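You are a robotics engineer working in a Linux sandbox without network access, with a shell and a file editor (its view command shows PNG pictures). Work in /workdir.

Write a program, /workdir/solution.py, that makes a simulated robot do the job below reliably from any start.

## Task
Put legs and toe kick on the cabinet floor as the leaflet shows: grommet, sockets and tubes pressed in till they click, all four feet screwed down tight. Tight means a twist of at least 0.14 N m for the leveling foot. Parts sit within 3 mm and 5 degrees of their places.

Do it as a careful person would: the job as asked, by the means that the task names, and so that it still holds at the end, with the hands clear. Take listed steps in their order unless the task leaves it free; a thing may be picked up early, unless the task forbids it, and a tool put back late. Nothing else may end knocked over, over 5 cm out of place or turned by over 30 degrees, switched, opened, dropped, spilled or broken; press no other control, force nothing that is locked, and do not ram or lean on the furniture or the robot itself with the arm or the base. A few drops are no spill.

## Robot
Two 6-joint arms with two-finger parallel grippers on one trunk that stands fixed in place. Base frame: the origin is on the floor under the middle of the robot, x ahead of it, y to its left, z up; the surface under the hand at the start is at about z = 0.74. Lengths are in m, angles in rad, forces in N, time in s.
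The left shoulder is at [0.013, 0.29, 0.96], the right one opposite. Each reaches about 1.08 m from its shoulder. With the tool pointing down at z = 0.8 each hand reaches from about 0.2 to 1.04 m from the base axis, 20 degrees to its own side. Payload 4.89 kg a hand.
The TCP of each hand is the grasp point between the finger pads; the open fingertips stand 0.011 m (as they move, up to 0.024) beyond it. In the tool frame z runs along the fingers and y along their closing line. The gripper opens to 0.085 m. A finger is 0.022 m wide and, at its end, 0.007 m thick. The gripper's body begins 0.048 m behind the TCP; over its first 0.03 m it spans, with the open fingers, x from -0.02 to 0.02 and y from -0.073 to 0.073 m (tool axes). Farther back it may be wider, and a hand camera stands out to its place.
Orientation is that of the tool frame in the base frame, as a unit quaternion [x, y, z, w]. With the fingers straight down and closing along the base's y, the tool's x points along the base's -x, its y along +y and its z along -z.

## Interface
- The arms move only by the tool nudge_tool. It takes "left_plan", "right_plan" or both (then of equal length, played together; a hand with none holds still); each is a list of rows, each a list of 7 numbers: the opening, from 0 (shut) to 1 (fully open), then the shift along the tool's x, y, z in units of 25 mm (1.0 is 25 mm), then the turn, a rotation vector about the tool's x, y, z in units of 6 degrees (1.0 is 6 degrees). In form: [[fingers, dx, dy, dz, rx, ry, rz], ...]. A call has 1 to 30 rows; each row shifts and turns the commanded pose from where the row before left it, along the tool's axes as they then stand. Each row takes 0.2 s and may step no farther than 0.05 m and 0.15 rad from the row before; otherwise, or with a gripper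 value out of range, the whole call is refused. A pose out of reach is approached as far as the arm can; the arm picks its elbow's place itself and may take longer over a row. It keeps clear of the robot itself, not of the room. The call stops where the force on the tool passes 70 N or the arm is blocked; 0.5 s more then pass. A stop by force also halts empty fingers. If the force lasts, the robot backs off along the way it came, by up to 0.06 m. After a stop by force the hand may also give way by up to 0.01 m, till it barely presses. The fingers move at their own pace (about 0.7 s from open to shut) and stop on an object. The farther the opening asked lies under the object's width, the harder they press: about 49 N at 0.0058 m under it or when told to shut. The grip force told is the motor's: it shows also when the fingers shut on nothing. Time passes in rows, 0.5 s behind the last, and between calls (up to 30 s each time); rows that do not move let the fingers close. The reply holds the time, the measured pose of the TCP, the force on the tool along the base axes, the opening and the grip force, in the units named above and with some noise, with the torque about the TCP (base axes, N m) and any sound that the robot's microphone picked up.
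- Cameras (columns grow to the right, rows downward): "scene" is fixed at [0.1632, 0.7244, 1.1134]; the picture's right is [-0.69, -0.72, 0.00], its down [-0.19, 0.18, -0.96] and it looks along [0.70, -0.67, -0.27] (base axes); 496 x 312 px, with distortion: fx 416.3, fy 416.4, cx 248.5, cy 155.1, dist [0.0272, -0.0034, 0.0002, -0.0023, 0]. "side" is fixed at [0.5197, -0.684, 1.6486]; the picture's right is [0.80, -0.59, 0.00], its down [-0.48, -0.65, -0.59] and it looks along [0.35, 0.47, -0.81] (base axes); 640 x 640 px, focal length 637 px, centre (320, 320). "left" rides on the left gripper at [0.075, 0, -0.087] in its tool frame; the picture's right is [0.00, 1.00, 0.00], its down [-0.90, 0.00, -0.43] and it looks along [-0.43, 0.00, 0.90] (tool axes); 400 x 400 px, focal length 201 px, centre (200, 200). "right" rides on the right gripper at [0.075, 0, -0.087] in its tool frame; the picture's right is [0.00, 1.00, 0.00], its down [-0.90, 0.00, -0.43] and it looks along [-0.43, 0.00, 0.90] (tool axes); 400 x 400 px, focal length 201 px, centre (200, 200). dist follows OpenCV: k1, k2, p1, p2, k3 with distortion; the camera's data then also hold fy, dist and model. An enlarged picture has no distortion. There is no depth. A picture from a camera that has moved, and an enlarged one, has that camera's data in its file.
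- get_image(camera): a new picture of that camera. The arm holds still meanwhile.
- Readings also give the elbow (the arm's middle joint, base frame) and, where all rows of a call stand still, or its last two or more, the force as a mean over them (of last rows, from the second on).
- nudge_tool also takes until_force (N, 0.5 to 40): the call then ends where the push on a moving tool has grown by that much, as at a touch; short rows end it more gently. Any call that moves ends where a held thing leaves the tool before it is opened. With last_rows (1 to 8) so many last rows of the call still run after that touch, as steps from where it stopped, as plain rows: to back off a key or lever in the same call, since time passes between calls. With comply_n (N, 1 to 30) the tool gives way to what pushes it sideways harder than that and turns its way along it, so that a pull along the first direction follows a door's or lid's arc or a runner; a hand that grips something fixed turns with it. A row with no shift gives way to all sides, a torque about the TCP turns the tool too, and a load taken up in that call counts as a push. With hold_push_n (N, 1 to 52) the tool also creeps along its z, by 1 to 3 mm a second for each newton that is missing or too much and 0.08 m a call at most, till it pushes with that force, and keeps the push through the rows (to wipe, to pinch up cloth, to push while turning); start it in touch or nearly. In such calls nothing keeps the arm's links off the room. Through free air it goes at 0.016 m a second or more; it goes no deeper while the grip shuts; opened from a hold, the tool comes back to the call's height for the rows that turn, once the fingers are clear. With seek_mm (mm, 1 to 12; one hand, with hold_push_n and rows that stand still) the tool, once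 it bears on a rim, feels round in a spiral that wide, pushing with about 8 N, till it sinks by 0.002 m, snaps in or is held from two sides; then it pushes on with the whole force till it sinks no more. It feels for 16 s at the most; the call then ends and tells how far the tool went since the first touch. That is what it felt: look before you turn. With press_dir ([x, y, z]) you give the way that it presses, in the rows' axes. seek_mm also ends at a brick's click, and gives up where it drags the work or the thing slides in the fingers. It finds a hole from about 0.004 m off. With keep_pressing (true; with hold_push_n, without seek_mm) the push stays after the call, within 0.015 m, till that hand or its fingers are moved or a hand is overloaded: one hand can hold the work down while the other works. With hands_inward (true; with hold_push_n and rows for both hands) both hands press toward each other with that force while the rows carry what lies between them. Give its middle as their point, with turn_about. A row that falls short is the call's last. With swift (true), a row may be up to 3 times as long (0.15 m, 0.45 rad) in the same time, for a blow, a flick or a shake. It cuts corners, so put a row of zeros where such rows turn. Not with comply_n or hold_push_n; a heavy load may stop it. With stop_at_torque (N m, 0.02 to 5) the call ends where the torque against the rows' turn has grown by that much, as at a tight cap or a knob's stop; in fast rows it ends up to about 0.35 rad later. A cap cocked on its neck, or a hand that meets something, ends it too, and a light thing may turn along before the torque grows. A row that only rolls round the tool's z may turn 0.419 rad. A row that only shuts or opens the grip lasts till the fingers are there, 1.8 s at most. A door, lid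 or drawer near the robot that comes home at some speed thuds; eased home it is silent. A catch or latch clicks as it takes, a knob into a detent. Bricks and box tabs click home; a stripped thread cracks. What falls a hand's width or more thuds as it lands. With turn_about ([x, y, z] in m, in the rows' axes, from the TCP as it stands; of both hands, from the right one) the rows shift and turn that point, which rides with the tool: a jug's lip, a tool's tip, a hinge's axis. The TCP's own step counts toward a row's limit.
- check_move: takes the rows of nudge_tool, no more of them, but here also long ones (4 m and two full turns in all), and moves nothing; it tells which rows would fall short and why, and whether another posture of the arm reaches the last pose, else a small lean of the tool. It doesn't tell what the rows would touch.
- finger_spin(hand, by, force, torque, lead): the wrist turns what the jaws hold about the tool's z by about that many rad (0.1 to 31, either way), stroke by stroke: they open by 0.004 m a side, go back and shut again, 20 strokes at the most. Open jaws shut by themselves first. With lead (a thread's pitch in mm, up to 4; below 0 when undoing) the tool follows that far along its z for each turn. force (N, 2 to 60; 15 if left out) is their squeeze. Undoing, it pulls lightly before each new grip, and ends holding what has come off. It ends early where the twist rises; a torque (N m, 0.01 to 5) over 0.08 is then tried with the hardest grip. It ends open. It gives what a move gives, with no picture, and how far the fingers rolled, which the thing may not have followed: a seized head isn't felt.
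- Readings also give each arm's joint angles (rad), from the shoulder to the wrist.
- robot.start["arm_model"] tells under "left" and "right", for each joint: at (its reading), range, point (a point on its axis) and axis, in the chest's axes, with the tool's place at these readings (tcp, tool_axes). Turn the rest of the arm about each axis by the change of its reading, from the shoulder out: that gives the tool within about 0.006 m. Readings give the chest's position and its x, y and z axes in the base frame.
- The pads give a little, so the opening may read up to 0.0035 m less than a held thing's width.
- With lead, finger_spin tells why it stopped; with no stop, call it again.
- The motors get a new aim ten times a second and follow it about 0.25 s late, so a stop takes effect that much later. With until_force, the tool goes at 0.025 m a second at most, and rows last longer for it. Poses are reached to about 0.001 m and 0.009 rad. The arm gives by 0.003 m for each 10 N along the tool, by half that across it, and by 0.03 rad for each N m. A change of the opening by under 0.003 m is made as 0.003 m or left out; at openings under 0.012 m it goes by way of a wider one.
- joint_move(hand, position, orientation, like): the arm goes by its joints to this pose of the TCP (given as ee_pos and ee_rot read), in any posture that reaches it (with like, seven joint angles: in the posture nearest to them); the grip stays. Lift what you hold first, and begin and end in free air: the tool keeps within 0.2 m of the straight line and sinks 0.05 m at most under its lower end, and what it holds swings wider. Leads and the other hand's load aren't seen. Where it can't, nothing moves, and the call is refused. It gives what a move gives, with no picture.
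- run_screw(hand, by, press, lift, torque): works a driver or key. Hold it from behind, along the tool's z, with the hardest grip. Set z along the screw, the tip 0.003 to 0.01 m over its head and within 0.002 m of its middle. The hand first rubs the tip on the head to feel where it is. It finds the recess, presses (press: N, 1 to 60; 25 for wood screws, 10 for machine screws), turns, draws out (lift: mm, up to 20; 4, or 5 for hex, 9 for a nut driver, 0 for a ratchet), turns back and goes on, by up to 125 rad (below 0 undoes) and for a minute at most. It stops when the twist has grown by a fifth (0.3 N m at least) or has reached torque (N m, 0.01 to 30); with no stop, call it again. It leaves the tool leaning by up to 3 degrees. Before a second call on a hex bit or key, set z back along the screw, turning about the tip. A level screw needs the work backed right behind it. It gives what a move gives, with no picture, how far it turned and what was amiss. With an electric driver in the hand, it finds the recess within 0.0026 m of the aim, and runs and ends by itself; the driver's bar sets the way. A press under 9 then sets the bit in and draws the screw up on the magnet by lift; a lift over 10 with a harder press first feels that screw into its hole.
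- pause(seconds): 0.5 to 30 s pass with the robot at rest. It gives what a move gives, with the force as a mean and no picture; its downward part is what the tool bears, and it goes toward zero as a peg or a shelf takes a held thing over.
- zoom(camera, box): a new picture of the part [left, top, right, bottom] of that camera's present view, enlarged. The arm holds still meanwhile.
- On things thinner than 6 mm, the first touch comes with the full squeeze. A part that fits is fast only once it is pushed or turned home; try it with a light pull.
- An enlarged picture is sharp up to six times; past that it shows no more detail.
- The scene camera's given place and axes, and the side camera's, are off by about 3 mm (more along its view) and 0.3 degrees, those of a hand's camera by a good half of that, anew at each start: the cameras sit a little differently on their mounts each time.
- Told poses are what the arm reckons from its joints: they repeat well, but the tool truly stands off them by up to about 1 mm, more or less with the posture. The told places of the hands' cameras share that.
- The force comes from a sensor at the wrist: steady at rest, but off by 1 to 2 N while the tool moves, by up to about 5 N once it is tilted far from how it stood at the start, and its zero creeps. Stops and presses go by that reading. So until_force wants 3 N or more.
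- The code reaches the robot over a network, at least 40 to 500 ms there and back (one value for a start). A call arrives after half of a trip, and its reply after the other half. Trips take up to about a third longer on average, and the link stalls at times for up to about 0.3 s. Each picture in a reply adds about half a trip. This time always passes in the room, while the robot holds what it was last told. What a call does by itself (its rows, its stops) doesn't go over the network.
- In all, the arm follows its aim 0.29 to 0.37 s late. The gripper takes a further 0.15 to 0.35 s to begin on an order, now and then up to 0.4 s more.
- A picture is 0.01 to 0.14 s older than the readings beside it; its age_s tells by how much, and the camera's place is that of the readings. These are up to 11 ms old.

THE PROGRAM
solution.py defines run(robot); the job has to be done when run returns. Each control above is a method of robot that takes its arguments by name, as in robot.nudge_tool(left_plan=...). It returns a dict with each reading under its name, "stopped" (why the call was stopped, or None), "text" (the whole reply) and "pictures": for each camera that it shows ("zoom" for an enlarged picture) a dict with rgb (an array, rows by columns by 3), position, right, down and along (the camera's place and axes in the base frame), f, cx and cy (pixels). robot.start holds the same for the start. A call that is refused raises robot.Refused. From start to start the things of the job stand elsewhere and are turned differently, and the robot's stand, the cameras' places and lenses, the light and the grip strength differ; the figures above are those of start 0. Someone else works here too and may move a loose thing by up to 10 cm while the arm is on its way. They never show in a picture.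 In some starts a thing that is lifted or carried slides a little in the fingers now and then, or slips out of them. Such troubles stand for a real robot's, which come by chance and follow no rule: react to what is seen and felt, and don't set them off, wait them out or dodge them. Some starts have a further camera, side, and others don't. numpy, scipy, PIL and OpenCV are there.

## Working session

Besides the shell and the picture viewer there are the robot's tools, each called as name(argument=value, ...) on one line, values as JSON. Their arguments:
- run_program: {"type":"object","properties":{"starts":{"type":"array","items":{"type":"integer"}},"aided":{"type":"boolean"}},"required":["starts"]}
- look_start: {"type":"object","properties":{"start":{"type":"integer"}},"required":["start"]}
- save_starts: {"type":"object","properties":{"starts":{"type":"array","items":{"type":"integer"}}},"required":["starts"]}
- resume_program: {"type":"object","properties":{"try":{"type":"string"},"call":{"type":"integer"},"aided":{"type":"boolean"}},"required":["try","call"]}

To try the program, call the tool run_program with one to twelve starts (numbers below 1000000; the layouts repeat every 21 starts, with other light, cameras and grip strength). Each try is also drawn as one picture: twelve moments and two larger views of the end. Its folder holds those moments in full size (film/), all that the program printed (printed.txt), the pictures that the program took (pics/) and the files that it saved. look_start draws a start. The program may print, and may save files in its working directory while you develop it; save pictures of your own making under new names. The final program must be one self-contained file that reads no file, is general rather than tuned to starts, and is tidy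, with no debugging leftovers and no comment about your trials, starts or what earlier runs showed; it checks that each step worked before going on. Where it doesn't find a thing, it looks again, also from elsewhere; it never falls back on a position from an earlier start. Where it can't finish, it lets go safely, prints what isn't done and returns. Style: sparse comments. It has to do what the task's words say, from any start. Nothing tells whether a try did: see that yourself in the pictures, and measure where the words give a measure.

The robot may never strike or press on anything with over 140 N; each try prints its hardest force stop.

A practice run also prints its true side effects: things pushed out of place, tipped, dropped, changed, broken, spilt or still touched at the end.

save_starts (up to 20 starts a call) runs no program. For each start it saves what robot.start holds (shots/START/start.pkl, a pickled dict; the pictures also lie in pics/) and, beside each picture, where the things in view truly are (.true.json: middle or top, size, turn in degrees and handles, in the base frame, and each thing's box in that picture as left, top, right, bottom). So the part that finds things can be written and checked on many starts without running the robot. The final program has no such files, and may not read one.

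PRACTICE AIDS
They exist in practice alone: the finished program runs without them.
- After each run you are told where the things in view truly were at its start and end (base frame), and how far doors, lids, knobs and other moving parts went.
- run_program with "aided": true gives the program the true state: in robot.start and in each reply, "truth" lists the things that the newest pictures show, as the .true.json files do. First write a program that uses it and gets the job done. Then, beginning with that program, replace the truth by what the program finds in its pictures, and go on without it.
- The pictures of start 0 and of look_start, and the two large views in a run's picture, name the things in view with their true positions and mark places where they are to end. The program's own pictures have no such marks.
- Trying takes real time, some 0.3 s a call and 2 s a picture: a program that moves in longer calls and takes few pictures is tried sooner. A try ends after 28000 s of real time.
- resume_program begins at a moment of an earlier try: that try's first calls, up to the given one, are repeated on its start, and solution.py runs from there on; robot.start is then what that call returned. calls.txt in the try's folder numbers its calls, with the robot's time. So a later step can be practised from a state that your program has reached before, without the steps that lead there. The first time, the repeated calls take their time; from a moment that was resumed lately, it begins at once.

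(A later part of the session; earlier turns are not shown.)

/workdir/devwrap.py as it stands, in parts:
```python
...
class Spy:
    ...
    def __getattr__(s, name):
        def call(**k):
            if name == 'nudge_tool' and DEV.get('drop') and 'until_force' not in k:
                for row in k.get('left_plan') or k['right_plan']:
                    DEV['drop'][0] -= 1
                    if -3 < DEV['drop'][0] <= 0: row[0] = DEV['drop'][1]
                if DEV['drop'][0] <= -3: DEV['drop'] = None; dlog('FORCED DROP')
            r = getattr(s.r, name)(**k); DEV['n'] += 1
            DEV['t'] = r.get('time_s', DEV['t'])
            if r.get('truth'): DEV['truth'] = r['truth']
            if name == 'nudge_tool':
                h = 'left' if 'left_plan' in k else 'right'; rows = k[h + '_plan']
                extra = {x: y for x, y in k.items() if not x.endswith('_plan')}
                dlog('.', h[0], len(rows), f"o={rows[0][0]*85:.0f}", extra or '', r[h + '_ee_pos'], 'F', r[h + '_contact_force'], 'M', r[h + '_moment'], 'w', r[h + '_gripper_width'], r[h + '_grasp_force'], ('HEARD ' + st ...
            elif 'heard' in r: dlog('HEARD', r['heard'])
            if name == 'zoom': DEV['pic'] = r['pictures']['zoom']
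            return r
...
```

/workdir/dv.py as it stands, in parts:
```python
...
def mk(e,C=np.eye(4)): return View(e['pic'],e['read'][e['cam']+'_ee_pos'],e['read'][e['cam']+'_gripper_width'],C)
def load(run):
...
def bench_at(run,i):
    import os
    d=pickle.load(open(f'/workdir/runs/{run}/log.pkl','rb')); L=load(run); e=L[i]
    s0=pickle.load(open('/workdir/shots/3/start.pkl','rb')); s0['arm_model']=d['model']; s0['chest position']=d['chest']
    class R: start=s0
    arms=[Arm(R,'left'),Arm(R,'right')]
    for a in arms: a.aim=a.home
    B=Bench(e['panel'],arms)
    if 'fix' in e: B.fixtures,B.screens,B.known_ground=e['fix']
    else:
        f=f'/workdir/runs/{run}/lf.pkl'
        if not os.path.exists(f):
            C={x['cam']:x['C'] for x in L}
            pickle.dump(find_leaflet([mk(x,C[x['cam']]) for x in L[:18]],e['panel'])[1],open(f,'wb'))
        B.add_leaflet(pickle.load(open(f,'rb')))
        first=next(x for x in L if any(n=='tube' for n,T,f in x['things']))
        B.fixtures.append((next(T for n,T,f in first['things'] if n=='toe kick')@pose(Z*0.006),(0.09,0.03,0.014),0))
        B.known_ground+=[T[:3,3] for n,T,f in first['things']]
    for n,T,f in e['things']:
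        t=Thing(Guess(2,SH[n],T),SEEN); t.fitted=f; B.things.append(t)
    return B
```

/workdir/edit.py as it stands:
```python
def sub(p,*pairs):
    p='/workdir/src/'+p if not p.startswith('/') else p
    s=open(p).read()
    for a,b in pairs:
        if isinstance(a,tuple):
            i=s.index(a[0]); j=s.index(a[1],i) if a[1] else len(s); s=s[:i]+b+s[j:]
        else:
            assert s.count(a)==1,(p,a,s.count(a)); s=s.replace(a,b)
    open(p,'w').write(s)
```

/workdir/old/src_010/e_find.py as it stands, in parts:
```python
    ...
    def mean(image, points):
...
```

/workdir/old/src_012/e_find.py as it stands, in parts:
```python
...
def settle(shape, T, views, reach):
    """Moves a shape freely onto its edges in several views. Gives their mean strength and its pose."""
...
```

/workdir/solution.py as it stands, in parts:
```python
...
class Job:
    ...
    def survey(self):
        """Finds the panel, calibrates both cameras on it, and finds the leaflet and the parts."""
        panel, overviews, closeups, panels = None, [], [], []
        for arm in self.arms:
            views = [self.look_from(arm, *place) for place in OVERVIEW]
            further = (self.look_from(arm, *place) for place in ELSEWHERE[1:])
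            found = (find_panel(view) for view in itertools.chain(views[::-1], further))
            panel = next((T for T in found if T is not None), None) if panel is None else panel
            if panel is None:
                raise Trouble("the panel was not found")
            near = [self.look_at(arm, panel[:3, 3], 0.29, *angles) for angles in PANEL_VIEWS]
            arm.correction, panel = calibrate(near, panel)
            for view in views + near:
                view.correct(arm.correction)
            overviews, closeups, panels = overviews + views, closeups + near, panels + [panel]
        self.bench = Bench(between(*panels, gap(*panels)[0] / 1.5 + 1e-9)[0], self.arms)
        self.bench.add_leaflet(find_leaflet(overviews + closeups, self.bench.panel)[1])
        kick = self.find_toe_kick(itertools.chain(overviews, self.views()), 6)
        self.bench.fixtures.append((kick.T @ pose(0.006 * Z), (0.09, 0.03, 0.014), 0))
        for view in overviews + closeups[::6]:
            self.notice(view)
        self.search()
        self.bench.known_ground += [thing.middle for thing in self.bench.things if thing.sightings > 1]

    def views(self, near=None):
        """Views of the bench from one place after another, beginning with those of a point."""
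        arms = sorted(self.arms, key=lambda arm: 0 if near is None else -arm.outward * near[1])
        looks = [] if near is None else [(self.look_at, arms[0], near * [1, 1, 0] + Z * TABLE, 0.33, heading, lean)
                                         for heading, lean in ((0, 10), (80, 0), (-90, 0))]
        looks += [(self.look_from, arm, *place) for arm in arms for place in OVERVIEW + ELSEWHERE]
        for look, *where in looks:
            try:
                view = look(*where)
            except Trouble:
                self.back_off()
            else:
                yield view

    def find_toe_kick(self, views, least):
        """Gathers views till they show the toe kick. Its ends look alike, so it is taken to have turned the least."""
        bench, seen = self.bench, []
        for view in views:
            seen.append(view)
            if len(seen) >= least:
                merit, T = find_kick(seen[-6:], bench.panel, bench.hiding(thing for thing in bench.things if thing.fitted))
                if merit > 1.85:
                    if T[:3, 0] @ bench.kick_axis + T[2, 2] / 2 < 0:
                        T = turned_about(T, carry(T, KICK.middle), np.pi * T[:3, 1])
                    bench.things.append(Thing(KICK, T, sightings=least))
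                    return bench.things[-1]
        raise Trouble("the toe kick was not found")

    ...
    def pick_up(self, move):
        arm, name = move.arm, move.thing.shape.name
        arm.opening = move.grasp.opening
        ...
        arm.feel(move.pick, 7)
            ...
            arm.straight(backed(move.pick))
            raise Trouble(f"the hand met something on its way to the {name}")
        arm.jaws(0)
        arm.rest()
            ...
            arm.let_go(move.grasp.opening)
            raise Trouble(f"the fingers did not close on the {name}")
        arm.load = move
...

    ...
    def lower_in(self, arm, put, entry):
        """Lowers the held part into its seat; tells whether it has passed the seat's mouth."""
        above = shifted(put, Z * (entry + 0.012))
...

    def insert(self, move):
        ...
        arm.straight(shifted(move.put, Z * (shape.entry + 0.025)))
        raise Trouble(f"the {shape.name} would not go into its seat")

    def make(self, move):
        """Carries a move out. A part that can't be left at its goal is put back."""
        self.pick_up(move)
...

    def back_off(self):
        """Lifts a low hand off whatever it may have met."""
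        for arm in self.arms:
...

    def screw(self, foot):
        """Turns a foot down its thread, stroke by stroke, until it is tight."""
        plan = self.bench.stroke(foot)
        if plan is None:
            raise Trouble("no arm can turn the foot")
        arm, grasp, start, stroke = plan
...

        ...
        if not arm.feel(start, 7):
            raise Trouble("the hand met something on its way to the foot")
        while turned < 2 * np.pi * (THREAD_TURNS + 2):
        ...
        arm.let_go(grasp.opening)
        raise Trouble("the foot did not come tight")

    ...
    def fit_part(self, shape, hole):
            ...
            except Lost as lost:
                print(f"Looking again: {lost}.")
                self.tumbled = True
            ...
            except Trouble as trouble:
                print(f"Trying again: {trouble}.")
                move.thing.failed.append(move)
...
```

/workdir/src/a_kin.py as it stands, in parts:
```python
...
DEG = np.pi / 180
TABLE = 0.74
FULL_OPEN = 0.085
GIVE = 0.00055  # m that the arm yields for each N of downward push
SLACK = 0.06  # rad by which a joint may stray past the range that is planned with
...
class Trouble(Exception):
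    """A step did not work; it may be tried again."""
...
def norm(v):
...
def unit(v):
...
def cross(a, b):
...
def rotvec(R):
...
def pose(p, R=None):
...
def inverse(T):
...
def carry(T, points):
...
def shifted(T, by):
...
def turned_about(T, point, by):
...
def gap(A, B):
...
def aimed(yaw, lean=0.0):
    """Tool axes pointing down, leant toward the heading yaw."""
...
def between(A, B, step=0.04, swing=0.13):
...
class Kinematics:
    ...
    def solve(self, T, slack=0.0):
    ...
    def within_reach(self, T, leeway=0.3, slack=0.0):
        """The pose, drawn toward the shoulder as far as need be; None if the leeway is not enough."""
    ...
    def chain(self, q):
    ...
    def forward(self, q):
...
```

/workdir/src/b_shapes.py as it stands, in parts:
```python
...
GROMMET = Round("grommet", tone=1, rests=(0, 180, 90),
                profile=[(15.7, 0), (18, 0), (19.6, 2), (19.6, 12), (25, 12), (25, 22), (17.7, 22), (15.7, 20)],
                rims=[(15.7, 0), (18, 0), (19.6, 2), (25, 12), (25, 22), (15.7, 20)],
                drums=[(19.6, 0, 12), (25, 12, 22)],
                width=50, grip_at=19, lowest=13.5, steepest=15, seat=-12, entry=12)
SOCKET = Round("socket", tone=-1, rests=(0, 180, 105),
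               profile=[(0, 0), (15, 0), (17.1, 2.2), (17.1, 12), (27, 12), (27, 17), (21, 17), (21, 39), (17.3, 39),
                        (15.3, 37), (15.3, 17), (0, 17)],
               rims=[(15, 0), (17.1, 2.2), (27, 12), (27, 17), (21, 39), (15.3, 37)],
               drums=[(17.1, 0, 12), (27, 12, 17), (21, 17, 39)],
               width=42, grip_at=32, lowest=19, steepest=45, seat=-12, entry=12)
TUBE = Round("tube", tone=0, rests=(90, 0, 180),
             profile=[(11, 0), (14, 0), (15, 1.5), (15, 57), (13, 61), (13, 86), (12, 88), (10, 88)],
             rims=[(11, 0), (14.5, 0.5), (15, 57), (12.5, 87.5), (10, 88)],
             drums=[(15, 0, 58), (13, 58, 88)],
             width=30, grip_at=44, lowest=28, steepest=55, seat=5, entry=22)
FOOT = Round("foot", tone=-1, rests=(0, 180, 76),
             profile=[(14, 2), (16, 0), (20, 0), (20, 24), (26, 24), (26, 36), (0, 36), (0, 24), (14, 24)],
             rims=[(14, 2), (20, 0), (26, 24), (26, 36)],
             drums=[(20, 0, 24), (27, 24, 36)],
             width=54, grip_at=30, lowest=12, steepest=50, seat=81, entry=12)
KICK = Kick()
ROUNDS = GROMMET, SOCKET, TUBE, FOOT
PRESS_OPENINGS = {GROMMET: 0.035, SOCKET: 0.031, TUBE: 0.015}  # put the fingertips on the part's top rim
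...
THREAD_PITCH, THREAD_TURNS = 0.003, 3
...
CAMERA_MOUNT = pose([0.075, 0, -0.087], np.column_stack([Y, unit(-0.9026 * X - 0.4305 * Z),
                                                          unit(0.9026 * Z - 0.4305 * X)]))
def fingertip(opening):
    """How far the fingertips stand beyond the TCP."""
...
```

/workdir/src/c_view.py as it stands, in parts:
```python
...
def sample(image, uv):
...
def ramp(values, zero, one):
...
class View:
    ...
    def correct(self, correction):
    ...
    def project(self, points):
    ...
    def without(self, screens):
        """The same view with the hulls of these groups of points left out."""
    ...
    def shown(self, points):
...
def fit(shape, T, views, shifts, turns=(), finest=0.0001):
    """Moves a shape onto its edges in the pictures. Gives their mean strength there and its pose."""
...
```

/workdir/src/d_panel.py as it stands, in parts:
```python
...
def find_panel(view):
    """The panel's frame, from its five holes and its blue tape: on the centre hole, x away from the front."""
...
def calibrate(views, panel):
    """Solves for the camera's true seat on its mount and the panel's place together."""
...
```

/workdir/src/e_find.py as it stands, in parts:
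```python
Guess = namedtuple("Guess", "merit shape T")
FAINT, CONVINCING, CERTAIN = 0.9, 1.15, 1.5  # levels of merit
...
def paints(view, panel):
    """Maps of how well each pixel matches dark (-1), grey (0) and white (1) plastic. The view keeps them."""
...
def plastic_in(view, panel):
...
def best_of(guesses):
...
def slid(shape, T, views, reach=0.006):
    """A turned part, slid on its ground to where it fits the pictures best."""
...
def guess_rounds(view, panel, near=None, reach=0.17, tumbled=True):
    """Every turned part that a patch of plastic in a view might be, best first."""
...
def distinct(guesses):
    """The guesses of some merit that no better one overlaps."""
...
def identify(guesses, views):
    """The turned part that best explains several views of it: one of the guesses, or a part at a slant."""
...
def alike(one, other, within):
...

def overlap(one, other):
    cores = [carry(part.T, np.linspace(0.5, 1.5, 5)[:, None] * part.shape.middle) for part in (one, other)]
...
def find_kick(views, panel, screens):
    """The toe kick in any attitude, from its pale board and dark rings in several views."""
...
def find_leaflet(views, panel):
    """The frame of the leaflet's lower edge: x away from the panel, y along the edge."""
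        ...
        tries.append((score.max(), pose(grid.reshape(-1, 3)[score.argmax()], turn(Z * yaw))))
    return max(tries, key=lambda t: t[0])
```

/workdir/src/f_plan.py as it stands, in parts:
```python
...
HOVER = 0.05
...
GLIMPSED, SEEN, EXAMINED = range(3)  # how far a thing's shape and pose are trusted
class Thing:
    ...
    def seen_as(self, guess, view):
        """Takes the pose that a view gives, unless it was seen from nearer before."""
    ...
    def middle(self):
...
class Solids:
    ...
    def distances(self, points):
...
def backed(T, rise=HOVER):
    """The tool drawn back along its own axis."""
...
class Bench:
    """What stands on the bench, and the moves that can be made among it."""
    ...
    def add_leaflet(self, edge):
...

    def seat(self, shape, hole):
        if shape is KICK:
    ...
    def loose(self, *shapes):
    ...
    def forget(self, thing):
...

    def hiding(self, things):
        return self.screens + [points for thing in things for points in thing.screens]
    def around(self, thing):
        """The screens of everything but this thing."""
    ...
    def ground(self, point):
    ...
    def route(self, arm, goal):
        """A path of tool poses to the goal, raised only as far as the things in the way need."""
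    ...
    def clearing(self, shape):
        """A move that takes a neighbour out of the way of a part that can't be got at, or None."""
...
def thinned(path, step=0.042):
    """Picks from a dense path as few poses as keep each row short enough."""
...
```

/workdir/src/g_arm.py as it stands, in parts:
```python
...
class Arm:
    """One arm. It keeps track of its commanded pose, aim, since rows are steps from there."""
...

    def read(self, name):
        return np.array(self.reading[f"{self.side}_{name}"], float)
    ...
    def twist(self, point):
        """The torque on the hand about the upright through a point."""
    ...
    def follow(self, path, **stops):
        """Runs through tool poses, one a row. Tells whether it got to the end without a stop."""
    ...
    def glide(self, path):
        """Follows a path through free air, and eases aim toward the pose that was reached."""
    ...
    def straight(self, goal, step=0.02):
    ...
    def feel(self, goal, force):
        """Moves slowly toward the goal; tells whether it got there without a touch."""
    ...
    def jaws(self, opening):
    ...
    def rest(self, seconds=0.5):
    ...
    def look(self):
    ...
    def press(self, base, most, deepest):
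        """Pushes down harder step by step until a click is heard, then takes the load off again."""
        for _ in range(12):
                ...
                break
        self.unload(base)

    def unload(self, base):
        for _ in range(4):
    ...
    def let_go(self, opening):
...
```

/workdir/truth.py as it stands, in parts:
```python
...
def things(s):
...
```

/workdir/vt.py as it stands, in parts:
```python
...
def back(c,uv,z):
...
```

View /workdir/view/a.png

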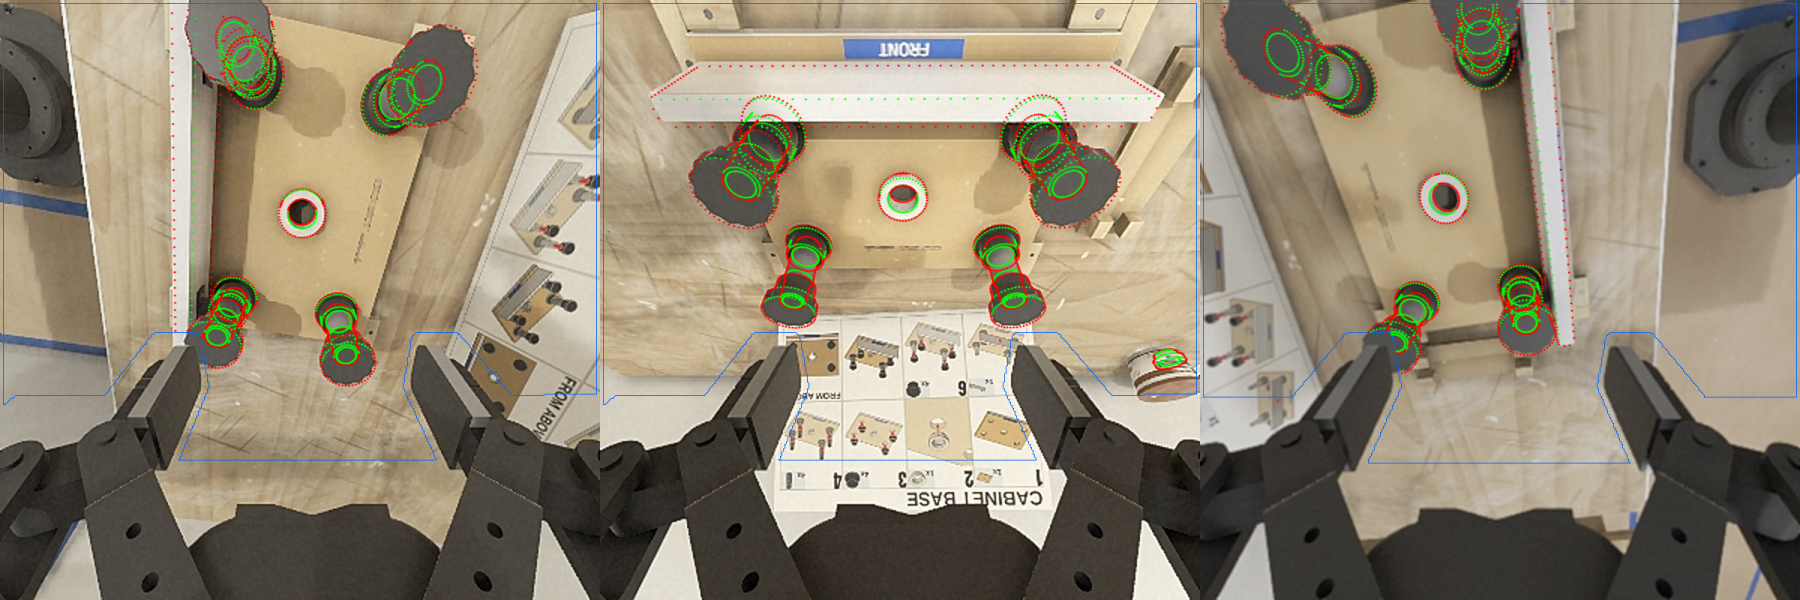

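```bash
cd /workdir && cat > src/h_job.py <<'E'


# ---------------------------------------------------------------- looking about

# Places to look from, for the left hand: x, y, z, heading and lean in degrees. The right hand mirrors them.
OVERVIEW = [(0.76, 0.42, 1.05, 0, 0), (0.92, 0.36, 1.02, 0, 15), (0.78, 0.2, 1.05, 0, 0)]
ELSEWHERE = [(0.66, 0.3, 1.02, 0, 0), (0.7, 0.02, 1.05, 0, 0), (0.8, 0.28, 1.02, 90, 0), (0.9, 0.5, 1.0, 0, 15),
             (0.8, 0.4, 1.02, -90, 0), (0.92, 0.15, 1.02, 0, 20), (0.66, 0.55, 1.02, 0, 0), (0.8, 0.1, 1.02, -90, 0)]
# Headings and leans to look at a point from.
PANEL_VIEWS = [(0, 0), (0, 25), (80, 0), (-90, 0), (-100, -25), (-170, -20)]
CLOSE_VIEWS = [(0, 0), (80, 15), (-90, 15), (0, 25), (45, 25), (-45, 25), (0, 40)]


class Scout:
    """Takes the arms about the bench and keeps track of what is on it."""

    def __init__(self, robot):
        self.arms, self.bench = [Arm(robot, "left"), Arm(robot, "right")], None

    def move_to(self, arm, goal):
        if self.bench:
            arm.glide(self.bench.route(arm, goal))
        else:
            joints = np.linspace(arm.kin.solve(arm.aim, SLACK), arm.kin.solve(goal), 150)
            arm.glide(thinned([arm.kin.forward(q) for q in joints]))

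    def park(self, arm):
        if gap(arm.aim, arm.home)[0] > 0.02:
            self.move_to(arm, arm.home)

    def travel(self, arm, goal):
        self.park(self.arms[arm is self.arms[0]])
        self.move_to(arm, goal)

    def back_off(self):
        """Lifts a low hand off whatever it may have met."""
        for arm in self.arms:
            if arm.aim[2, 3] < TABLE + 0.17:
                arm.follow(between(arm.aim, backed(arm.aim, 0.03), 0.008), until_force=15)

    def look_from(self, arm, T):
        arm.opening = FULL_OPEN
        self.travel(arm, T)
        return arm.look()

    def views_from(self, posts):
        """A view from each of the posts, (arm, pose), that can be got to."""
        for arm, T in posts:
            if T is not None and self.bench.solids(TABLE).room(arm, T, FULL_OPEN) > 0.02:
                try:
                    view = self.look_from(arm, T)
                except Trouble:
                    self.back_off()
                else:
                    yield view

    def views_of(self, point, distance):
        arms = sorted(self.arms, key=lambda arm: -arm.outward * point[1])
        return self.views_from((arm, arm.aimed_at(point, distance, *angles, 0.06))
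                               for arm in arms for angles in CLOSE_VIEWS)

    def views(self, near=None):
        """Views of the bench from one place after another, beginning with those of a point."""
        if near is not None:
            yield from itertools.islice(self.views_of(near * [1, 1, 0] + Z * TABLE, 0.33), 3)
        arms = sorted(self.arms, key=lambda arm: 0 if near is None else -arm.outward * near[1])
        for places in (OVERVIEW + ELSEWHERE[:1], ELSEWHERE[1:]):
            yield from self.views_from((arm, arm.post(*place)) for arm in arms for place in places)

    def survey(self):
        """Finds the panel, calibrates both cameras on it, and finds the leaflet and the parts."""
        panel, overviews, closeups, panels = None, [], [], []
        for arm in self.arms:
            views = [self.look_from(arm, arm.post(*place)) for place in OVERVIEW]
            further = (self.look_from(arm, arm.post(*place)) for place in ELSEWHERE[1:])
            found = (find_panel(view) for view in itertools.chain(views[::-1], further))
            panel = next((T for T in found if T is not None), None) if panel is None else panel
            if panel is None:
                raise Trouble("the panel was not found")
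            posts = [arm.aimed_at(panel[:3, 3], 0.29, *angles, 0.3) for angles in PANEL_VIEWS]
            near = [self.look_from(arm, T) for T in posts if T is not None]
            arm.correction, panel = calibrate(near, panel)
            for view in views + near:
                view.correct(arm.correction)
            overviews, closeups, panels = overviews + views, closeups + near, panels + [panel]
        self.bench = Bench(between(*panels, gap(*panels)[0] / 1.5 + 1e-9)[0], self.arms)
        self.bench.add_leaflet(find_leaflet(overviews + closeups, self.bench.panel))
        self.bench.add_rest(self.find_toe_kick(itertools.chain(overviews, self.views()), 6).T)
        for view in overviews + closeups[::6]:
            self.notice(view, tumbled=False)

    def find_toe_kick(self, views, least):
        """Gathers views till they show the toe kick. Its ends look alike, so it is taken to have turned the least."""
        bench, seen = self.bench, []
        for view in views:
            seen.append(view)
            if len(seen) >= least:
                guess = find_kick(seen[-6:], bench.panel, bench.hiding(thing for thing in bench.things if thing.fitted))
                if guess.merit > 1.85:
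                    kick = Thing(guess, EXAMINED)
                    if kick.T[:3, 0] @ bench.kick_axis + kick.T[2, 2] / 2 < 0:
                        kick.T = turned_about(kick.T, kick.middle, np.pi * kick.T[:3, 1])
                    bench.things.append(kick)
                    return kick
        raise Trouble("the toe kick was not found")

    def search(self, wanted, near=None):
        """Looks about until all the wanted parts are known, and examines whatever might be one of them."""
        bench, views, dismissed, least = self.bench, self.views(near), [], CONVINCING + 0.1

        def lacking():
            return {shape for shape in wanted
                    if sum(thing.trust > GLIMPSED for thing in bench.loose(shape)) < wanted.count(shape)}

        if KICK in lacking():
            self.find_toe_kick(views, 3)
        while tones := {shape.tone for shape in lacking()}:
            leads = [thing for thing in bench.loose(*ROUNDS) if thing.trust == GLIMPSED and thing.shape.tone in tones
                     and thing.merit > least and not any(overlap(thing, other) for other in dismissed)]
            if leads:
                lead = best_of(leads)
                self.examine(lead)
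                dismissed += [lead] if lead.trust == GLIMPSED else []
            elif view := next(views, None):
                self.notice(view)
                least -= 0.04
            else:
                break
        bench.drop_glimpses()

    def notice(self, view, near=None, tumbled=True):
        """Takes in a view. It may add parts, bear them out, cast doubt on them or show them gone."""
        bench, unexplained = self.bench, []
        plastic = plastic_in(view, bench.panel)
        for thing in bench.loose(*ROUNDS):
            shape, clear = thing.shape, view.without(bench.around(thing))
            core = carry(thing.T, shape.middle + 0.7 * (shape.hull - shape.middle))
            in_sight = view.shown(core) > 0.9 and unit(view.eye - thing.middle)[2] > 0.5
            guess = best_of(slid(shape, thing.T, [v], 0.003) for v in (view, clear))
            if thing.trust > GLIMPSED and guess.merit > CONVINCING:
                thing.seen_as(guess, view)
            elif in_sight and sample(plastic, view.project(core)).mean() < 0.3:
                bench.forget(thing)
            else:
                unexplained.append(thing)
        explained = [thing for thing in bench.things if thing not in unexplained]
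        taken = bench.solids(TABLE, *unexplained)
        for guess in distinct(guess_rounds(view.without(bench.hiding(explained)), bench.panel, near, 0.17, tumbled)):
            seen = Thing(guess, GLIMPSED)
            thing = next((thing for thing in unexplained if overlap(guess, thing)), None)
            if taken.distances(seen.middle[None])[0] < 0.008:
                continue
            if thing is None:
                seen.seen_as(guess, view)
                bench.things.append(seen)
            elif thing.trust > GLIMPSED:
                thing.trust = GLIMPSED if guess.merit > CERTAIN else thing.trust
            elif not tumbled and same_place(thing, seen) and min(thing.merit, guess.merit) > CONVINCING:
                thing.trust = SEEN
                thing.seen_as(guess, view)
            elif guess.merit > thing.merit:
                thing.merit, thing.shape, thing.T = guess

    def examine(self, thing):
        """Looks closely at a turned part to settle what it is and how it lies. Forgets it if nothing is there."""
        bench, views, guesses, best = self.bench, [], [], None
        hull = carry(thing.T, thing.shape.hull)
        for view in self.views_of(thing.middle, 0.26):
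            paints(view, bench.panel)
            clear = view.without(bench.around(thing))
            if view.shown(hull) < 0.9 or clear.shown(hull) < 0.5:
                continue
            found = [guess for guess in guess_rounds(clear, bench.panel, thing.middle, 0.05) if guess.merit > 0.6]
            views, guesses = views + [clear], guesses + found
            if found and found[0].merit > CERTAIN and thing.trust == SEEN and alike(found[0], thing, 0.006):
                best = found[0]
            if best or len(views) == 3 or not guesses:
                break
        best = best or guesses and identify(guesses, views)
        if best and best.merit > FAINT:
            thing.merit, thing.shape, thing.T = best
            thing.trust, thing.seen_from = EXAMINED, 0
        else:
            thing.trust = GLIMPSED
            bench.forget(thing)

    def confirm(self, move):
        """Looks at a part once more on the way to it. Gives the pose to take it from, or None if it needs a new plan."""
        bench, arm, thing = self.bench, move.arm, move.thing
        shape, before = thing.shape, Guess(thing.merit, thing.shape, thing.T)
        view = self.look_from(arm, backed(move.pick))
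        if shape is KICK:
            strength, thing.T = fit(KICK, thing.T, [view], [0.008 * X, 0.008 * Y], [0.05 * Z])
            if strength < 0.7 or gap(before.T, thing.T)[0] > 0.006:
                bench.forget(thing)
                self.search([KICK], thing.middle)
                return None
        self.notice(view, thing.middle)
        bench.drop_glimpses()
        if thing not in bench.things or thing.trust < EXAMINED:
            return None
        if shape is not KICK and thing.last_view is not view and not thing.hard_to_see:
            self.examine(thing)
            thing.hard_to_see = alike(before, thing, 0.003)
            return None
        pick = thing.T @ inverse(before.T) @ move.pick
        solids = bench.solids(bench.ground(thing.middle), thing)
        room = min(solids.room(arm, T, move.grasp.opening) for T in (pick, backed(pick, 0.02), shifted(pick, Z * HOVER)))
        return pick if room > 0.0015 else None

    def out_of_place(self, things):
        """Those of the fitted things that the cameras do not see where they belong."""
        centre = self.bench.panel[:3, 3] + 0.05 * Z
        views = list(self.views_from((arm, arm.aimed_at(centre, 0.32, *angles, 0.1))
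                                     for arm in self.arms for angles in ((0, 25), (80, 0))))

        def misplaced(thing):
            strength, T = settle(thing.shape, thing.T, views, [0.003, 0.003, 0.003, 0.02, 0.02, 0.02])
            shift = carry(T, thing.shape.middle) - thing.middle
            return strength < 0.5 or norm(shift) > 0.0045 or T[2, 2] < np.cos(0.1 if thing.shape is KICK else 0.2)

        return [thing for thing in things if misplaced(thing)]


# ---------------------------------------------------------------- the job

STEPS = [(GROMMET, [0]), (SOCKET, [1, 2, 3, 4]), (TUBE, [1, 2, 3, 4]), (KICK, [0]), (FOOT, [1, 2, 3, 4])]
HOLE_NAMES = ["", " at the back left", " at the back right", " at the front left", " at the front right"]
TIGHT = 0.3  # N m


class Job(Scout):
    def __init__(self, robot):
        super().__init__(robot)
        self.to_do = [(shape, hole) for shape, holes in STEPS for hole in holes]

    @property
    def wanted(self):
        return [shape for shape, _ in self.to_do]

    def pick_up(self, move):
        arm, name = move.arm, move.thing.shape.name
        arm.opening = move.grasp.opening
        arm.glide(between(arm.aim, backed(move.pick)) + [backed(move.pick)] * 2)
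        arm.feel(move.pick, 7)
        if gap(arm.tool, move.pick)[0] > 0.002:
            arm.straight(backed(move.pick))
            raise Trouble(f"the hand met something on its way to the {name}")
        arm.jaws(0)
        arm.rest()
        if abs(arm.width - (move.grasp.width - 0.001)) > 0.003:
            arm.let_go(move.grasp.opening)
            raise Trouble(f"the fingers did not close on the {name}")
        arm.load = move
        arm.straight(shifted(move.pick, Z * HOVER), 0.01)

    def put_down(self, move, put, goal):
        arm, thing = move.arm, move.thing
        self.travel(arm, shifted(put, Z * HOVER))
        arm.straight(shifted(put, 0.02 * Z))
        base = arm.force
        arm.feel(shifted(put, -0.006 * Z), 4)
        arm.unload(base)
        thing.T, thing.trust, thing.seen_from, thing.hard_to_see = goal, SEEN, np.inf, False
        arm.let_go(move.grasp.opening)

    def lower_in(self, arm, put, entry):
        """Lowers the held part into its seat; tells whether it has passed the seat's mouth."""
        above = shifted(put, Z * (entry + 0.012))
        arm.straight(above, 0.008)
        base = arm.force
        arm.follow([shifted(arm.aim, (above - arm.tool)[:3, 3] * [1, 1, 0])])
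        for force in (5, 7, 9):
            arm.feel(shifted(arm.aim, Z * (put[2, 3] - 0.002 - force * GIVE - arm.aim[2, 3])), force)
            if arm.tool[2, 3] - put[2, 3] < 0.006:
                break
            arm.follow(between(arm.aim, shifted(arm.aim, -Z * force * GIVE), 0.002))
            aside = (arm.force - base) * [1, 1, 0]
            arm.follow([shifted(arm.aim, 0.001 * unit(aside) * ramp(norm(aside), 0.7, 2))])
            arm.unload(base)
        return arm.tool[2, 3] - put[2, 3] < 0.7 * entry, base

    def insert(self, move):
        """Puts the held part in its seat. One that has slid in the fingers is off along the pads, so feel there first."""
        arm, thing, shape = move.arm, move.thing, move.thing.shape
        self.travel(arm, shifted(move.put, Z * (shape.entry + 0.025)))
        across, arm.clicked = move.put[:3, 1], False
        for along_pads, across_pads in ((0, 0), (3, 0), (-3, 0), (6, 0), (-6, 0), (0, 3), (0, -3)):
            put = shifted(move.put, (along_pads * cross(across, Z) + across_pads * across) / 1000)
            entered, base = self.lower_in(arm, put, shape.entry)
            if entered:
                break
            arm.straight(shifted(put, Z * (shape.entry + 0.012)), 0.008)
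        else:
            arm.straight(shifted(move.put, Z * (shape.entry + 0.025)))
            raise Trouble(f"the {shape.name} would not go into its seat")
        if shape in PRESS_OPENINGS:
            arm.press(base, 56, put[2, 3] - 0.006)
        arm.unload(base)
        thing.T = move.goal
        arm.let_go(move.grasp.opening)
        if shape in PRESS_OPENINGS and not arm.clicked:
            self.press_home(move)
        thing.fitted = True

    def press_home(self, move):
        """Presses a part that stands in its seat with the fingertips on its rim, until it clicks."""
        arm, shape, R = move.arm, move.thing.shape, move.put[:3, :3]
        arm.opening = PRESS_OPENINGS[shape]
        lowest_edge = Z * fingertip(arm.opening) - X * 0.011 * np.clip(R[2, 0] / 0.1, -1, 1)
        tool = pose(carry(move.goal, Z * shape.height) - R @ lowest_edge, R)
        self.move_to(arm, shifted(tool, 0.025 * Z))
        arm.rest()
        base = arm.force
        arm.feel(shifted(tool, -0.003 * Z), 5)
        arm.press(base, 60, tool[2, 3] - 0.004)
        arm.unload(base)
        arm.straight(shifted(tool, 0.03 * Z))
        if not arm.clicked:
            raise Trouble(f"the {shape.name} did not click")

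    def make(self, move):
        """Carries a move out. A part that can't be left at its goal is put back."""
        self.pick_up(move)
        try:
            if move.final:
                self.insert(move)
            else:
                self.put_down(move, move.put, move.goal)
        except Trouble:
            if move.arm.load:
                self.back_off()
                self.put_down(move, move.pick, move.thing.T)
            raise

    def screw(self, foot):
        """Turns a foot down its thread, stroke by stroke, until it is tight."""
        plan = self.bench.stroke(foot)
        if plan is None:
            raise Trouble("no arm can turn the foot")
        arm, grasp, start, stroke = plan
        centre = foot.T[:3, 3]

        def at(angle, wound):
            sunk = THREAD_PITCH * min(THREAD_TURNS, wound / (2 * np.pi))
            return shifted(turned_about(start, centre, -Z * angle), -Z * sunk)

        def swung():
            return (0.5 - rotvec(arm.tool[:3, :3] @ start[:3, :3].T)[2]) % (2 * np.pi) - 0.5

        def comes_tight(base):
            for _ in range(12):
                arm.rest()
                if arm.twist(centre) - base > TIGHT:
                    return True
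                arm.follow([turned_about(arm.aim, centre, -Z * 0.01)])
            return False

        arm.opening, tight, turned = grasp.opening, False, 0.0
        self.travel(arm, backed(start, 0.03))
        if not arm.feel(start, 7):
            raise Trouble("the hand met something on its way to the foot")
        while turned < 2 * np.pi * (THREAD_TURNS + 2):
            arm.jaws(FOOT.width - 0.0035)
            arm.rest()
            if arm.read("grasp_force") < 8:
                break
            base, angles = arm.twist(centre), [0.0]
            while angles[-1] < stroke:
                near_end = turned + angles[-1] > 2 * np.pi * (THREAD_TURNS - 0.4)
                angles.append(min(stroke, angles[-1] + (0.025 if near_end else 0.12)))
            tight = not arm.follow([at(a, turned + a) for a in angles[1:]], stop_at_torque=0.2) and comes_tight(base)
            turned += max(swung(), 0.2)
            if tight:
                break
            arm.jaws(grasp.opening)
            arm.glide([at(a, turned) for a in np.linspace(swung(), 0, 2 + int(abs(swung()) / 0.14))])
        arm.let_go(grasp.opening)
        if not tight:
            raise Trouble("the foot did not come tight")
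        return turned / (2 * np.pi)

    def secure(self, thing):
        """Finishes a part that is on its seat. One that turns out not to be there counts as loose again."""
        if thing.shape is FOOT:
            try:
                turns = self.screw(thing)
            except Trouble:
                self.back_off()
                thing.fitted = not self.out_of_place([thing])
                raise
            thing.T = shifted(thing.T, -Z * THREAD_PITCH * THREAD_TURNS)
            if turns < THREAD_TURNS - 0.5 and self.out_of_place([thing]):
                thing.T = shifted(thing.T, Z * THREAD_PITCH * THREAD_TURNS)
                raise Trouble("the foot came tight before it was down")
        elif thing.shape is KICK and self.out_of_place([thing]):
            thing.fitted = False
            raise Trouble("the toe kick is not in its place")

    def next_move(self, shape, goal):
        """Plans a move. Where there is none, takes a fresh look at the parts, then makes room for them."""
        bench = self.bench
        self.search([shape] * self.wanted.count(shape))
        if move := bench.plan(shape, goal):
            return move
        stuck = bench.loose(shape)
        for thing in bench.loose(*ROUNDS):
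            if any(norm(thing.middle - other.middle) < 0.12 for other in stuck):
                self.examine(thing)
        self.search([shape] * self.wanted.count(shape))
        return bench.plan(shape, goal) or bench.clearing(shape)

    def advance(self, move):
        """Takes one step toward making a move: a close look at its part, or the move itself."""
        thing = move.thing
        try:
            if thing.trust == EXAMINED:
                pick = self.confirm(move)
                if pick is None:
                    thing.failed.append(move)
                else:
                    self.make(move._replace(pick=pick))
            elif thing.shape is KICK:
                self.bench.forget(thing)
                self.search([KICK], thing.middle)
            else:
                self.examine(thing)
        except Lost as lost:
            print(f"Looking again: {lost}.")
            self.bench.forget(thing)
            move.arm.rest(2)
            self.back_off()
            self.search(self.wanted, move.arm.aim[:3, 3])
        except Trouble:
            thing.failed.append(move)
            thing.trust = SEEN
            raise

    def fit_part(self, shape, hole):
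        goal, thing = self.bench.seat(shape, hole), None
        for _ in range(30):
            try:
                if thing is None or not thing.fitted:
                    move = self.next_move(shape, goal)
                    if move is None:
                        break
                    thing = move.thing
                    self.advance(move)
                if thing.fitted:
                    self.secure(thing)
                    return
            except Trouble as trouble:
                print(f"Trying again: {trouble}.")
                self.back_off()
                if thing and not thing.fitted:
                    thing.trust = min(thing.trust, SEEN)
        raise Trouble(f"no {shape.name} could be brought to its place")

    def work(self):
        self.survey()
        self.search(self.wanted)
        self.bench.known_ground += [thing.middle for thing in self.bench.things if thing.trust > GLIMPSED]
        while self.to_do:
            self.fit_part(*self.to_do[0])
            self.to_do.pop(0)
        for thing in self.out_of_place([thing for thing in self.bench.things if thing.fitted and thing.shape in (KICK, FOOT)]):
            print(f"Not done: a {thing.shape.name} does not look to be in its place.")

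    def stand_down(self):
        """Sets down whatever a hand still holds, and takes both hands clear."""
        for arm in self.arms:
            if arm.load:
                with contextlib.suppress(Trouble):
                    opening = arm.load.grasp.opening
                    arm.feel(shifted(arm.aim, Z * (TABLE - arm.aim[2, 3])), 4)
                    arm.let_go(opening)
        for arm in sorted(self.arms, key=lambda arm: -gap(arm.aim, arm.home)[0]):
            with contextlib.suppress(Trouble):
                self.park(arm)


def run(robot):
    job = Job(robot)
    try:
        job.work()
    except Trouble as trouble:
        print(f"Stopped: {trouble}.")
    job.stand_down()
    for shape, hole in job.to_do:
        print(f"Not done: the {shape.name}{HOLE_NAMES[hole]}.")
E
python3 - <<'E'
from edit import sub
sub('g_arm.py',
 ('''    def read(self, name):''','''    def post(self, x, y, z, heading, lean):
        """A pose to look over the bench from; y and the heading count outward."""
        return self.kin.within_reach(pose([x, y * self.outward, z], aimed(heading * self.outward * DEG, lean * DEG)))

    def aimed_at(self, point, distance, heading, lean, leeway):
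        """A pose whose camera sees a point just above the fingers; None if there is none within the leeway."""
        R = aimed(heading * self.outward * DEG, lean * DEG)
        sight = distance * unit(Z - 0.2 * X) + CAMERA_MOUNT[:3, 3]
        return self.kin.within_reach(pose(point - R @ sight, R), leeway)

    def read(self, name):'''),
 ('until a click is heard, then takes the load off again."""','until a click is heard."""'),
 ('''                break
        self.unload(base)
''','''                break
'''))
sub('f_plan.py',
 ('''    def seat(self, shape, hole):''','''    def add_rest(self, kick):
        self.fixtures.append((kick @ pose(0.006 * Z), (0.09, 0.03, 0.014), 0))

    def seat(self, shape, hole):'''),
 ('''    def hiding(self, things):''','''    def drop_glimpses(self):
        self.things = [thing for thing in self.things if thing.trust > GLIMPSED or thing.merit > CERTAIN]

    def hiding(self, things):'''))
sub('e_find.py',
 ("    return max(tries, key=lambda t: t[0])\n","    return max(tries, key=lambda t: t[0])[1]\n"),
 ("def overlap(one, other):",'''def same_place(one, other):
    """Whether two things are the same part in the same place, though perhaps end for end."""
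    parallel = abs(one.T[:3, 2] @ other.T[:3, 2]) > 0.97
    return one.shape is other.shape and parallel and norm(one.middle - other.middle) < 0.012


def overlap(one, other):'''))
E
sed -i "s/e\['panel'\])\[1\],open(f/e['panel']),open(f/" dv.py
cat > t15.py <<'E'
# replay of the survey's notice and of later views
from dv import *
import sys,time
TN={'pipe grommet':GROMMET,'leg socket':SOCKET,'leg tube':TUBE,'leveling foot':FOOT}
for run in sys.argv[1:]:
    L=load(run); C={x['cam']:x['C'] for x in L}; B=bench_at(run,20); B.things=[t for t in B.things if t.shape is KICK]
    S=Scout.__new__(Scout); S.bench=B; t0=time.time()
    for i in (0,1,2,9,10,11,3,12): S.notice(mk(L[i],C[L[i]['cam']]),tumbled=False)
    T={}
    for e in L[:18]:
        for t in e['truth']:
            if t['name'] in TN: T[tuple(t['centre'])]=TN[t['name']]
    out=[]; errs=[]
    for t in B.loose(*ROUNDS):
        d=min([norm(np.array(c)-t.middle) for c,s in T.items() if s is t.shape]+[1])*1000
        if t.trust>0 and d<8: errs.append(round(d))
        else: out.append(f"{t.shape.name} tr{t.trust} m{t.merit:.2f} d{d:.0f} {t.middle[:2].round(2)};")
    print(run,len(errs),errs,*out,f'{time.time()-t0:.0f}s',flush=True)
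E
export OMP_NUM_THREADS=1 OPENBLAS_NUM_THREADS=1; (python3 t15.py 012_start1 012_start4 012_start5 012_start6 011_start2 011_start3 > o1.txt 2>&1 &  python3 t15.py 012_start7 012_start8 012_start10 012_start11 011_start0 011_start9 > o2.txt 2>&1; wait); cat o1.txt o2.txt
```

```text
012_start1 12 [0, 0, 1, 1, 1, 1, 1, 1, 1, 1, 1, 1] socket tr0 m1.77 d1 [ 0.74 -0.55]; 6s
012_start4 12 [1, 1, 0, 0, 1, 0, 1, 1, 1, 0, 2, 1] tube tr0 m1.05 d249 [ 0.6  -0.58]; 7s
012_start5 12 [1, 0, 1, 1, 1, 1, 2, 1, 2, 1, 1, 1] foot tr0 m1.62 d1 [1.11 0.35]; tube tr0 m1.03 d195 [ 0.63 -0.49]; 8s
012_start6 12 [1, 0, 1, 1, 1, 1, 1, 1, 1, 1, 1, 1] tube tr0 m2.04 d1 [ 1.13 -0.39]; 6s
011_start2 13 [1, 1, 1, 0, 0, 1, 1, 0, 1, 1, 1, 1, 1] 7s
011_start3 13 [1, 0, 1, 0, 1, 1, 1, 1, 1, 1, 1, 1, 1] tube tr0 m0.98 d341 [ 0.75 -0.06]; 9s
012_start7 13 [0, 1, 1, 1, 0, 0, 1, 0, 1, 1, 1, 1, 0] tube tr0 m1.37 d158 [ 0.58 -0.48]; 7s
012_start8 13 [0, 0, 1, 1, 1, 1, 1, 1, 2, 2, 1, 1, 2] 6s
012_start10 12 [1, 1, 0, 2, 1, 1, 1, 1, 2, 1, 1, 1] tube tr0 m2.08 d1 [ 0.97 -0.58]; tube tr0 m1.04 d67 [ 0.7  -0.09]; 8s
012_start11 13 [0, 1, 1, 1, 1, 1, 1, 1, 1, 1, 2, 1, 1] 8s
011_start0 13 [1, 1, 1, 1, 1, 1, 1, 1, 1, 2, 2, 1, 1] 7s
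011_start9 13 [1, 0, 0, 0, 1, 2, 1, 1, 2, 1, 1, 1, 1] 8s
```

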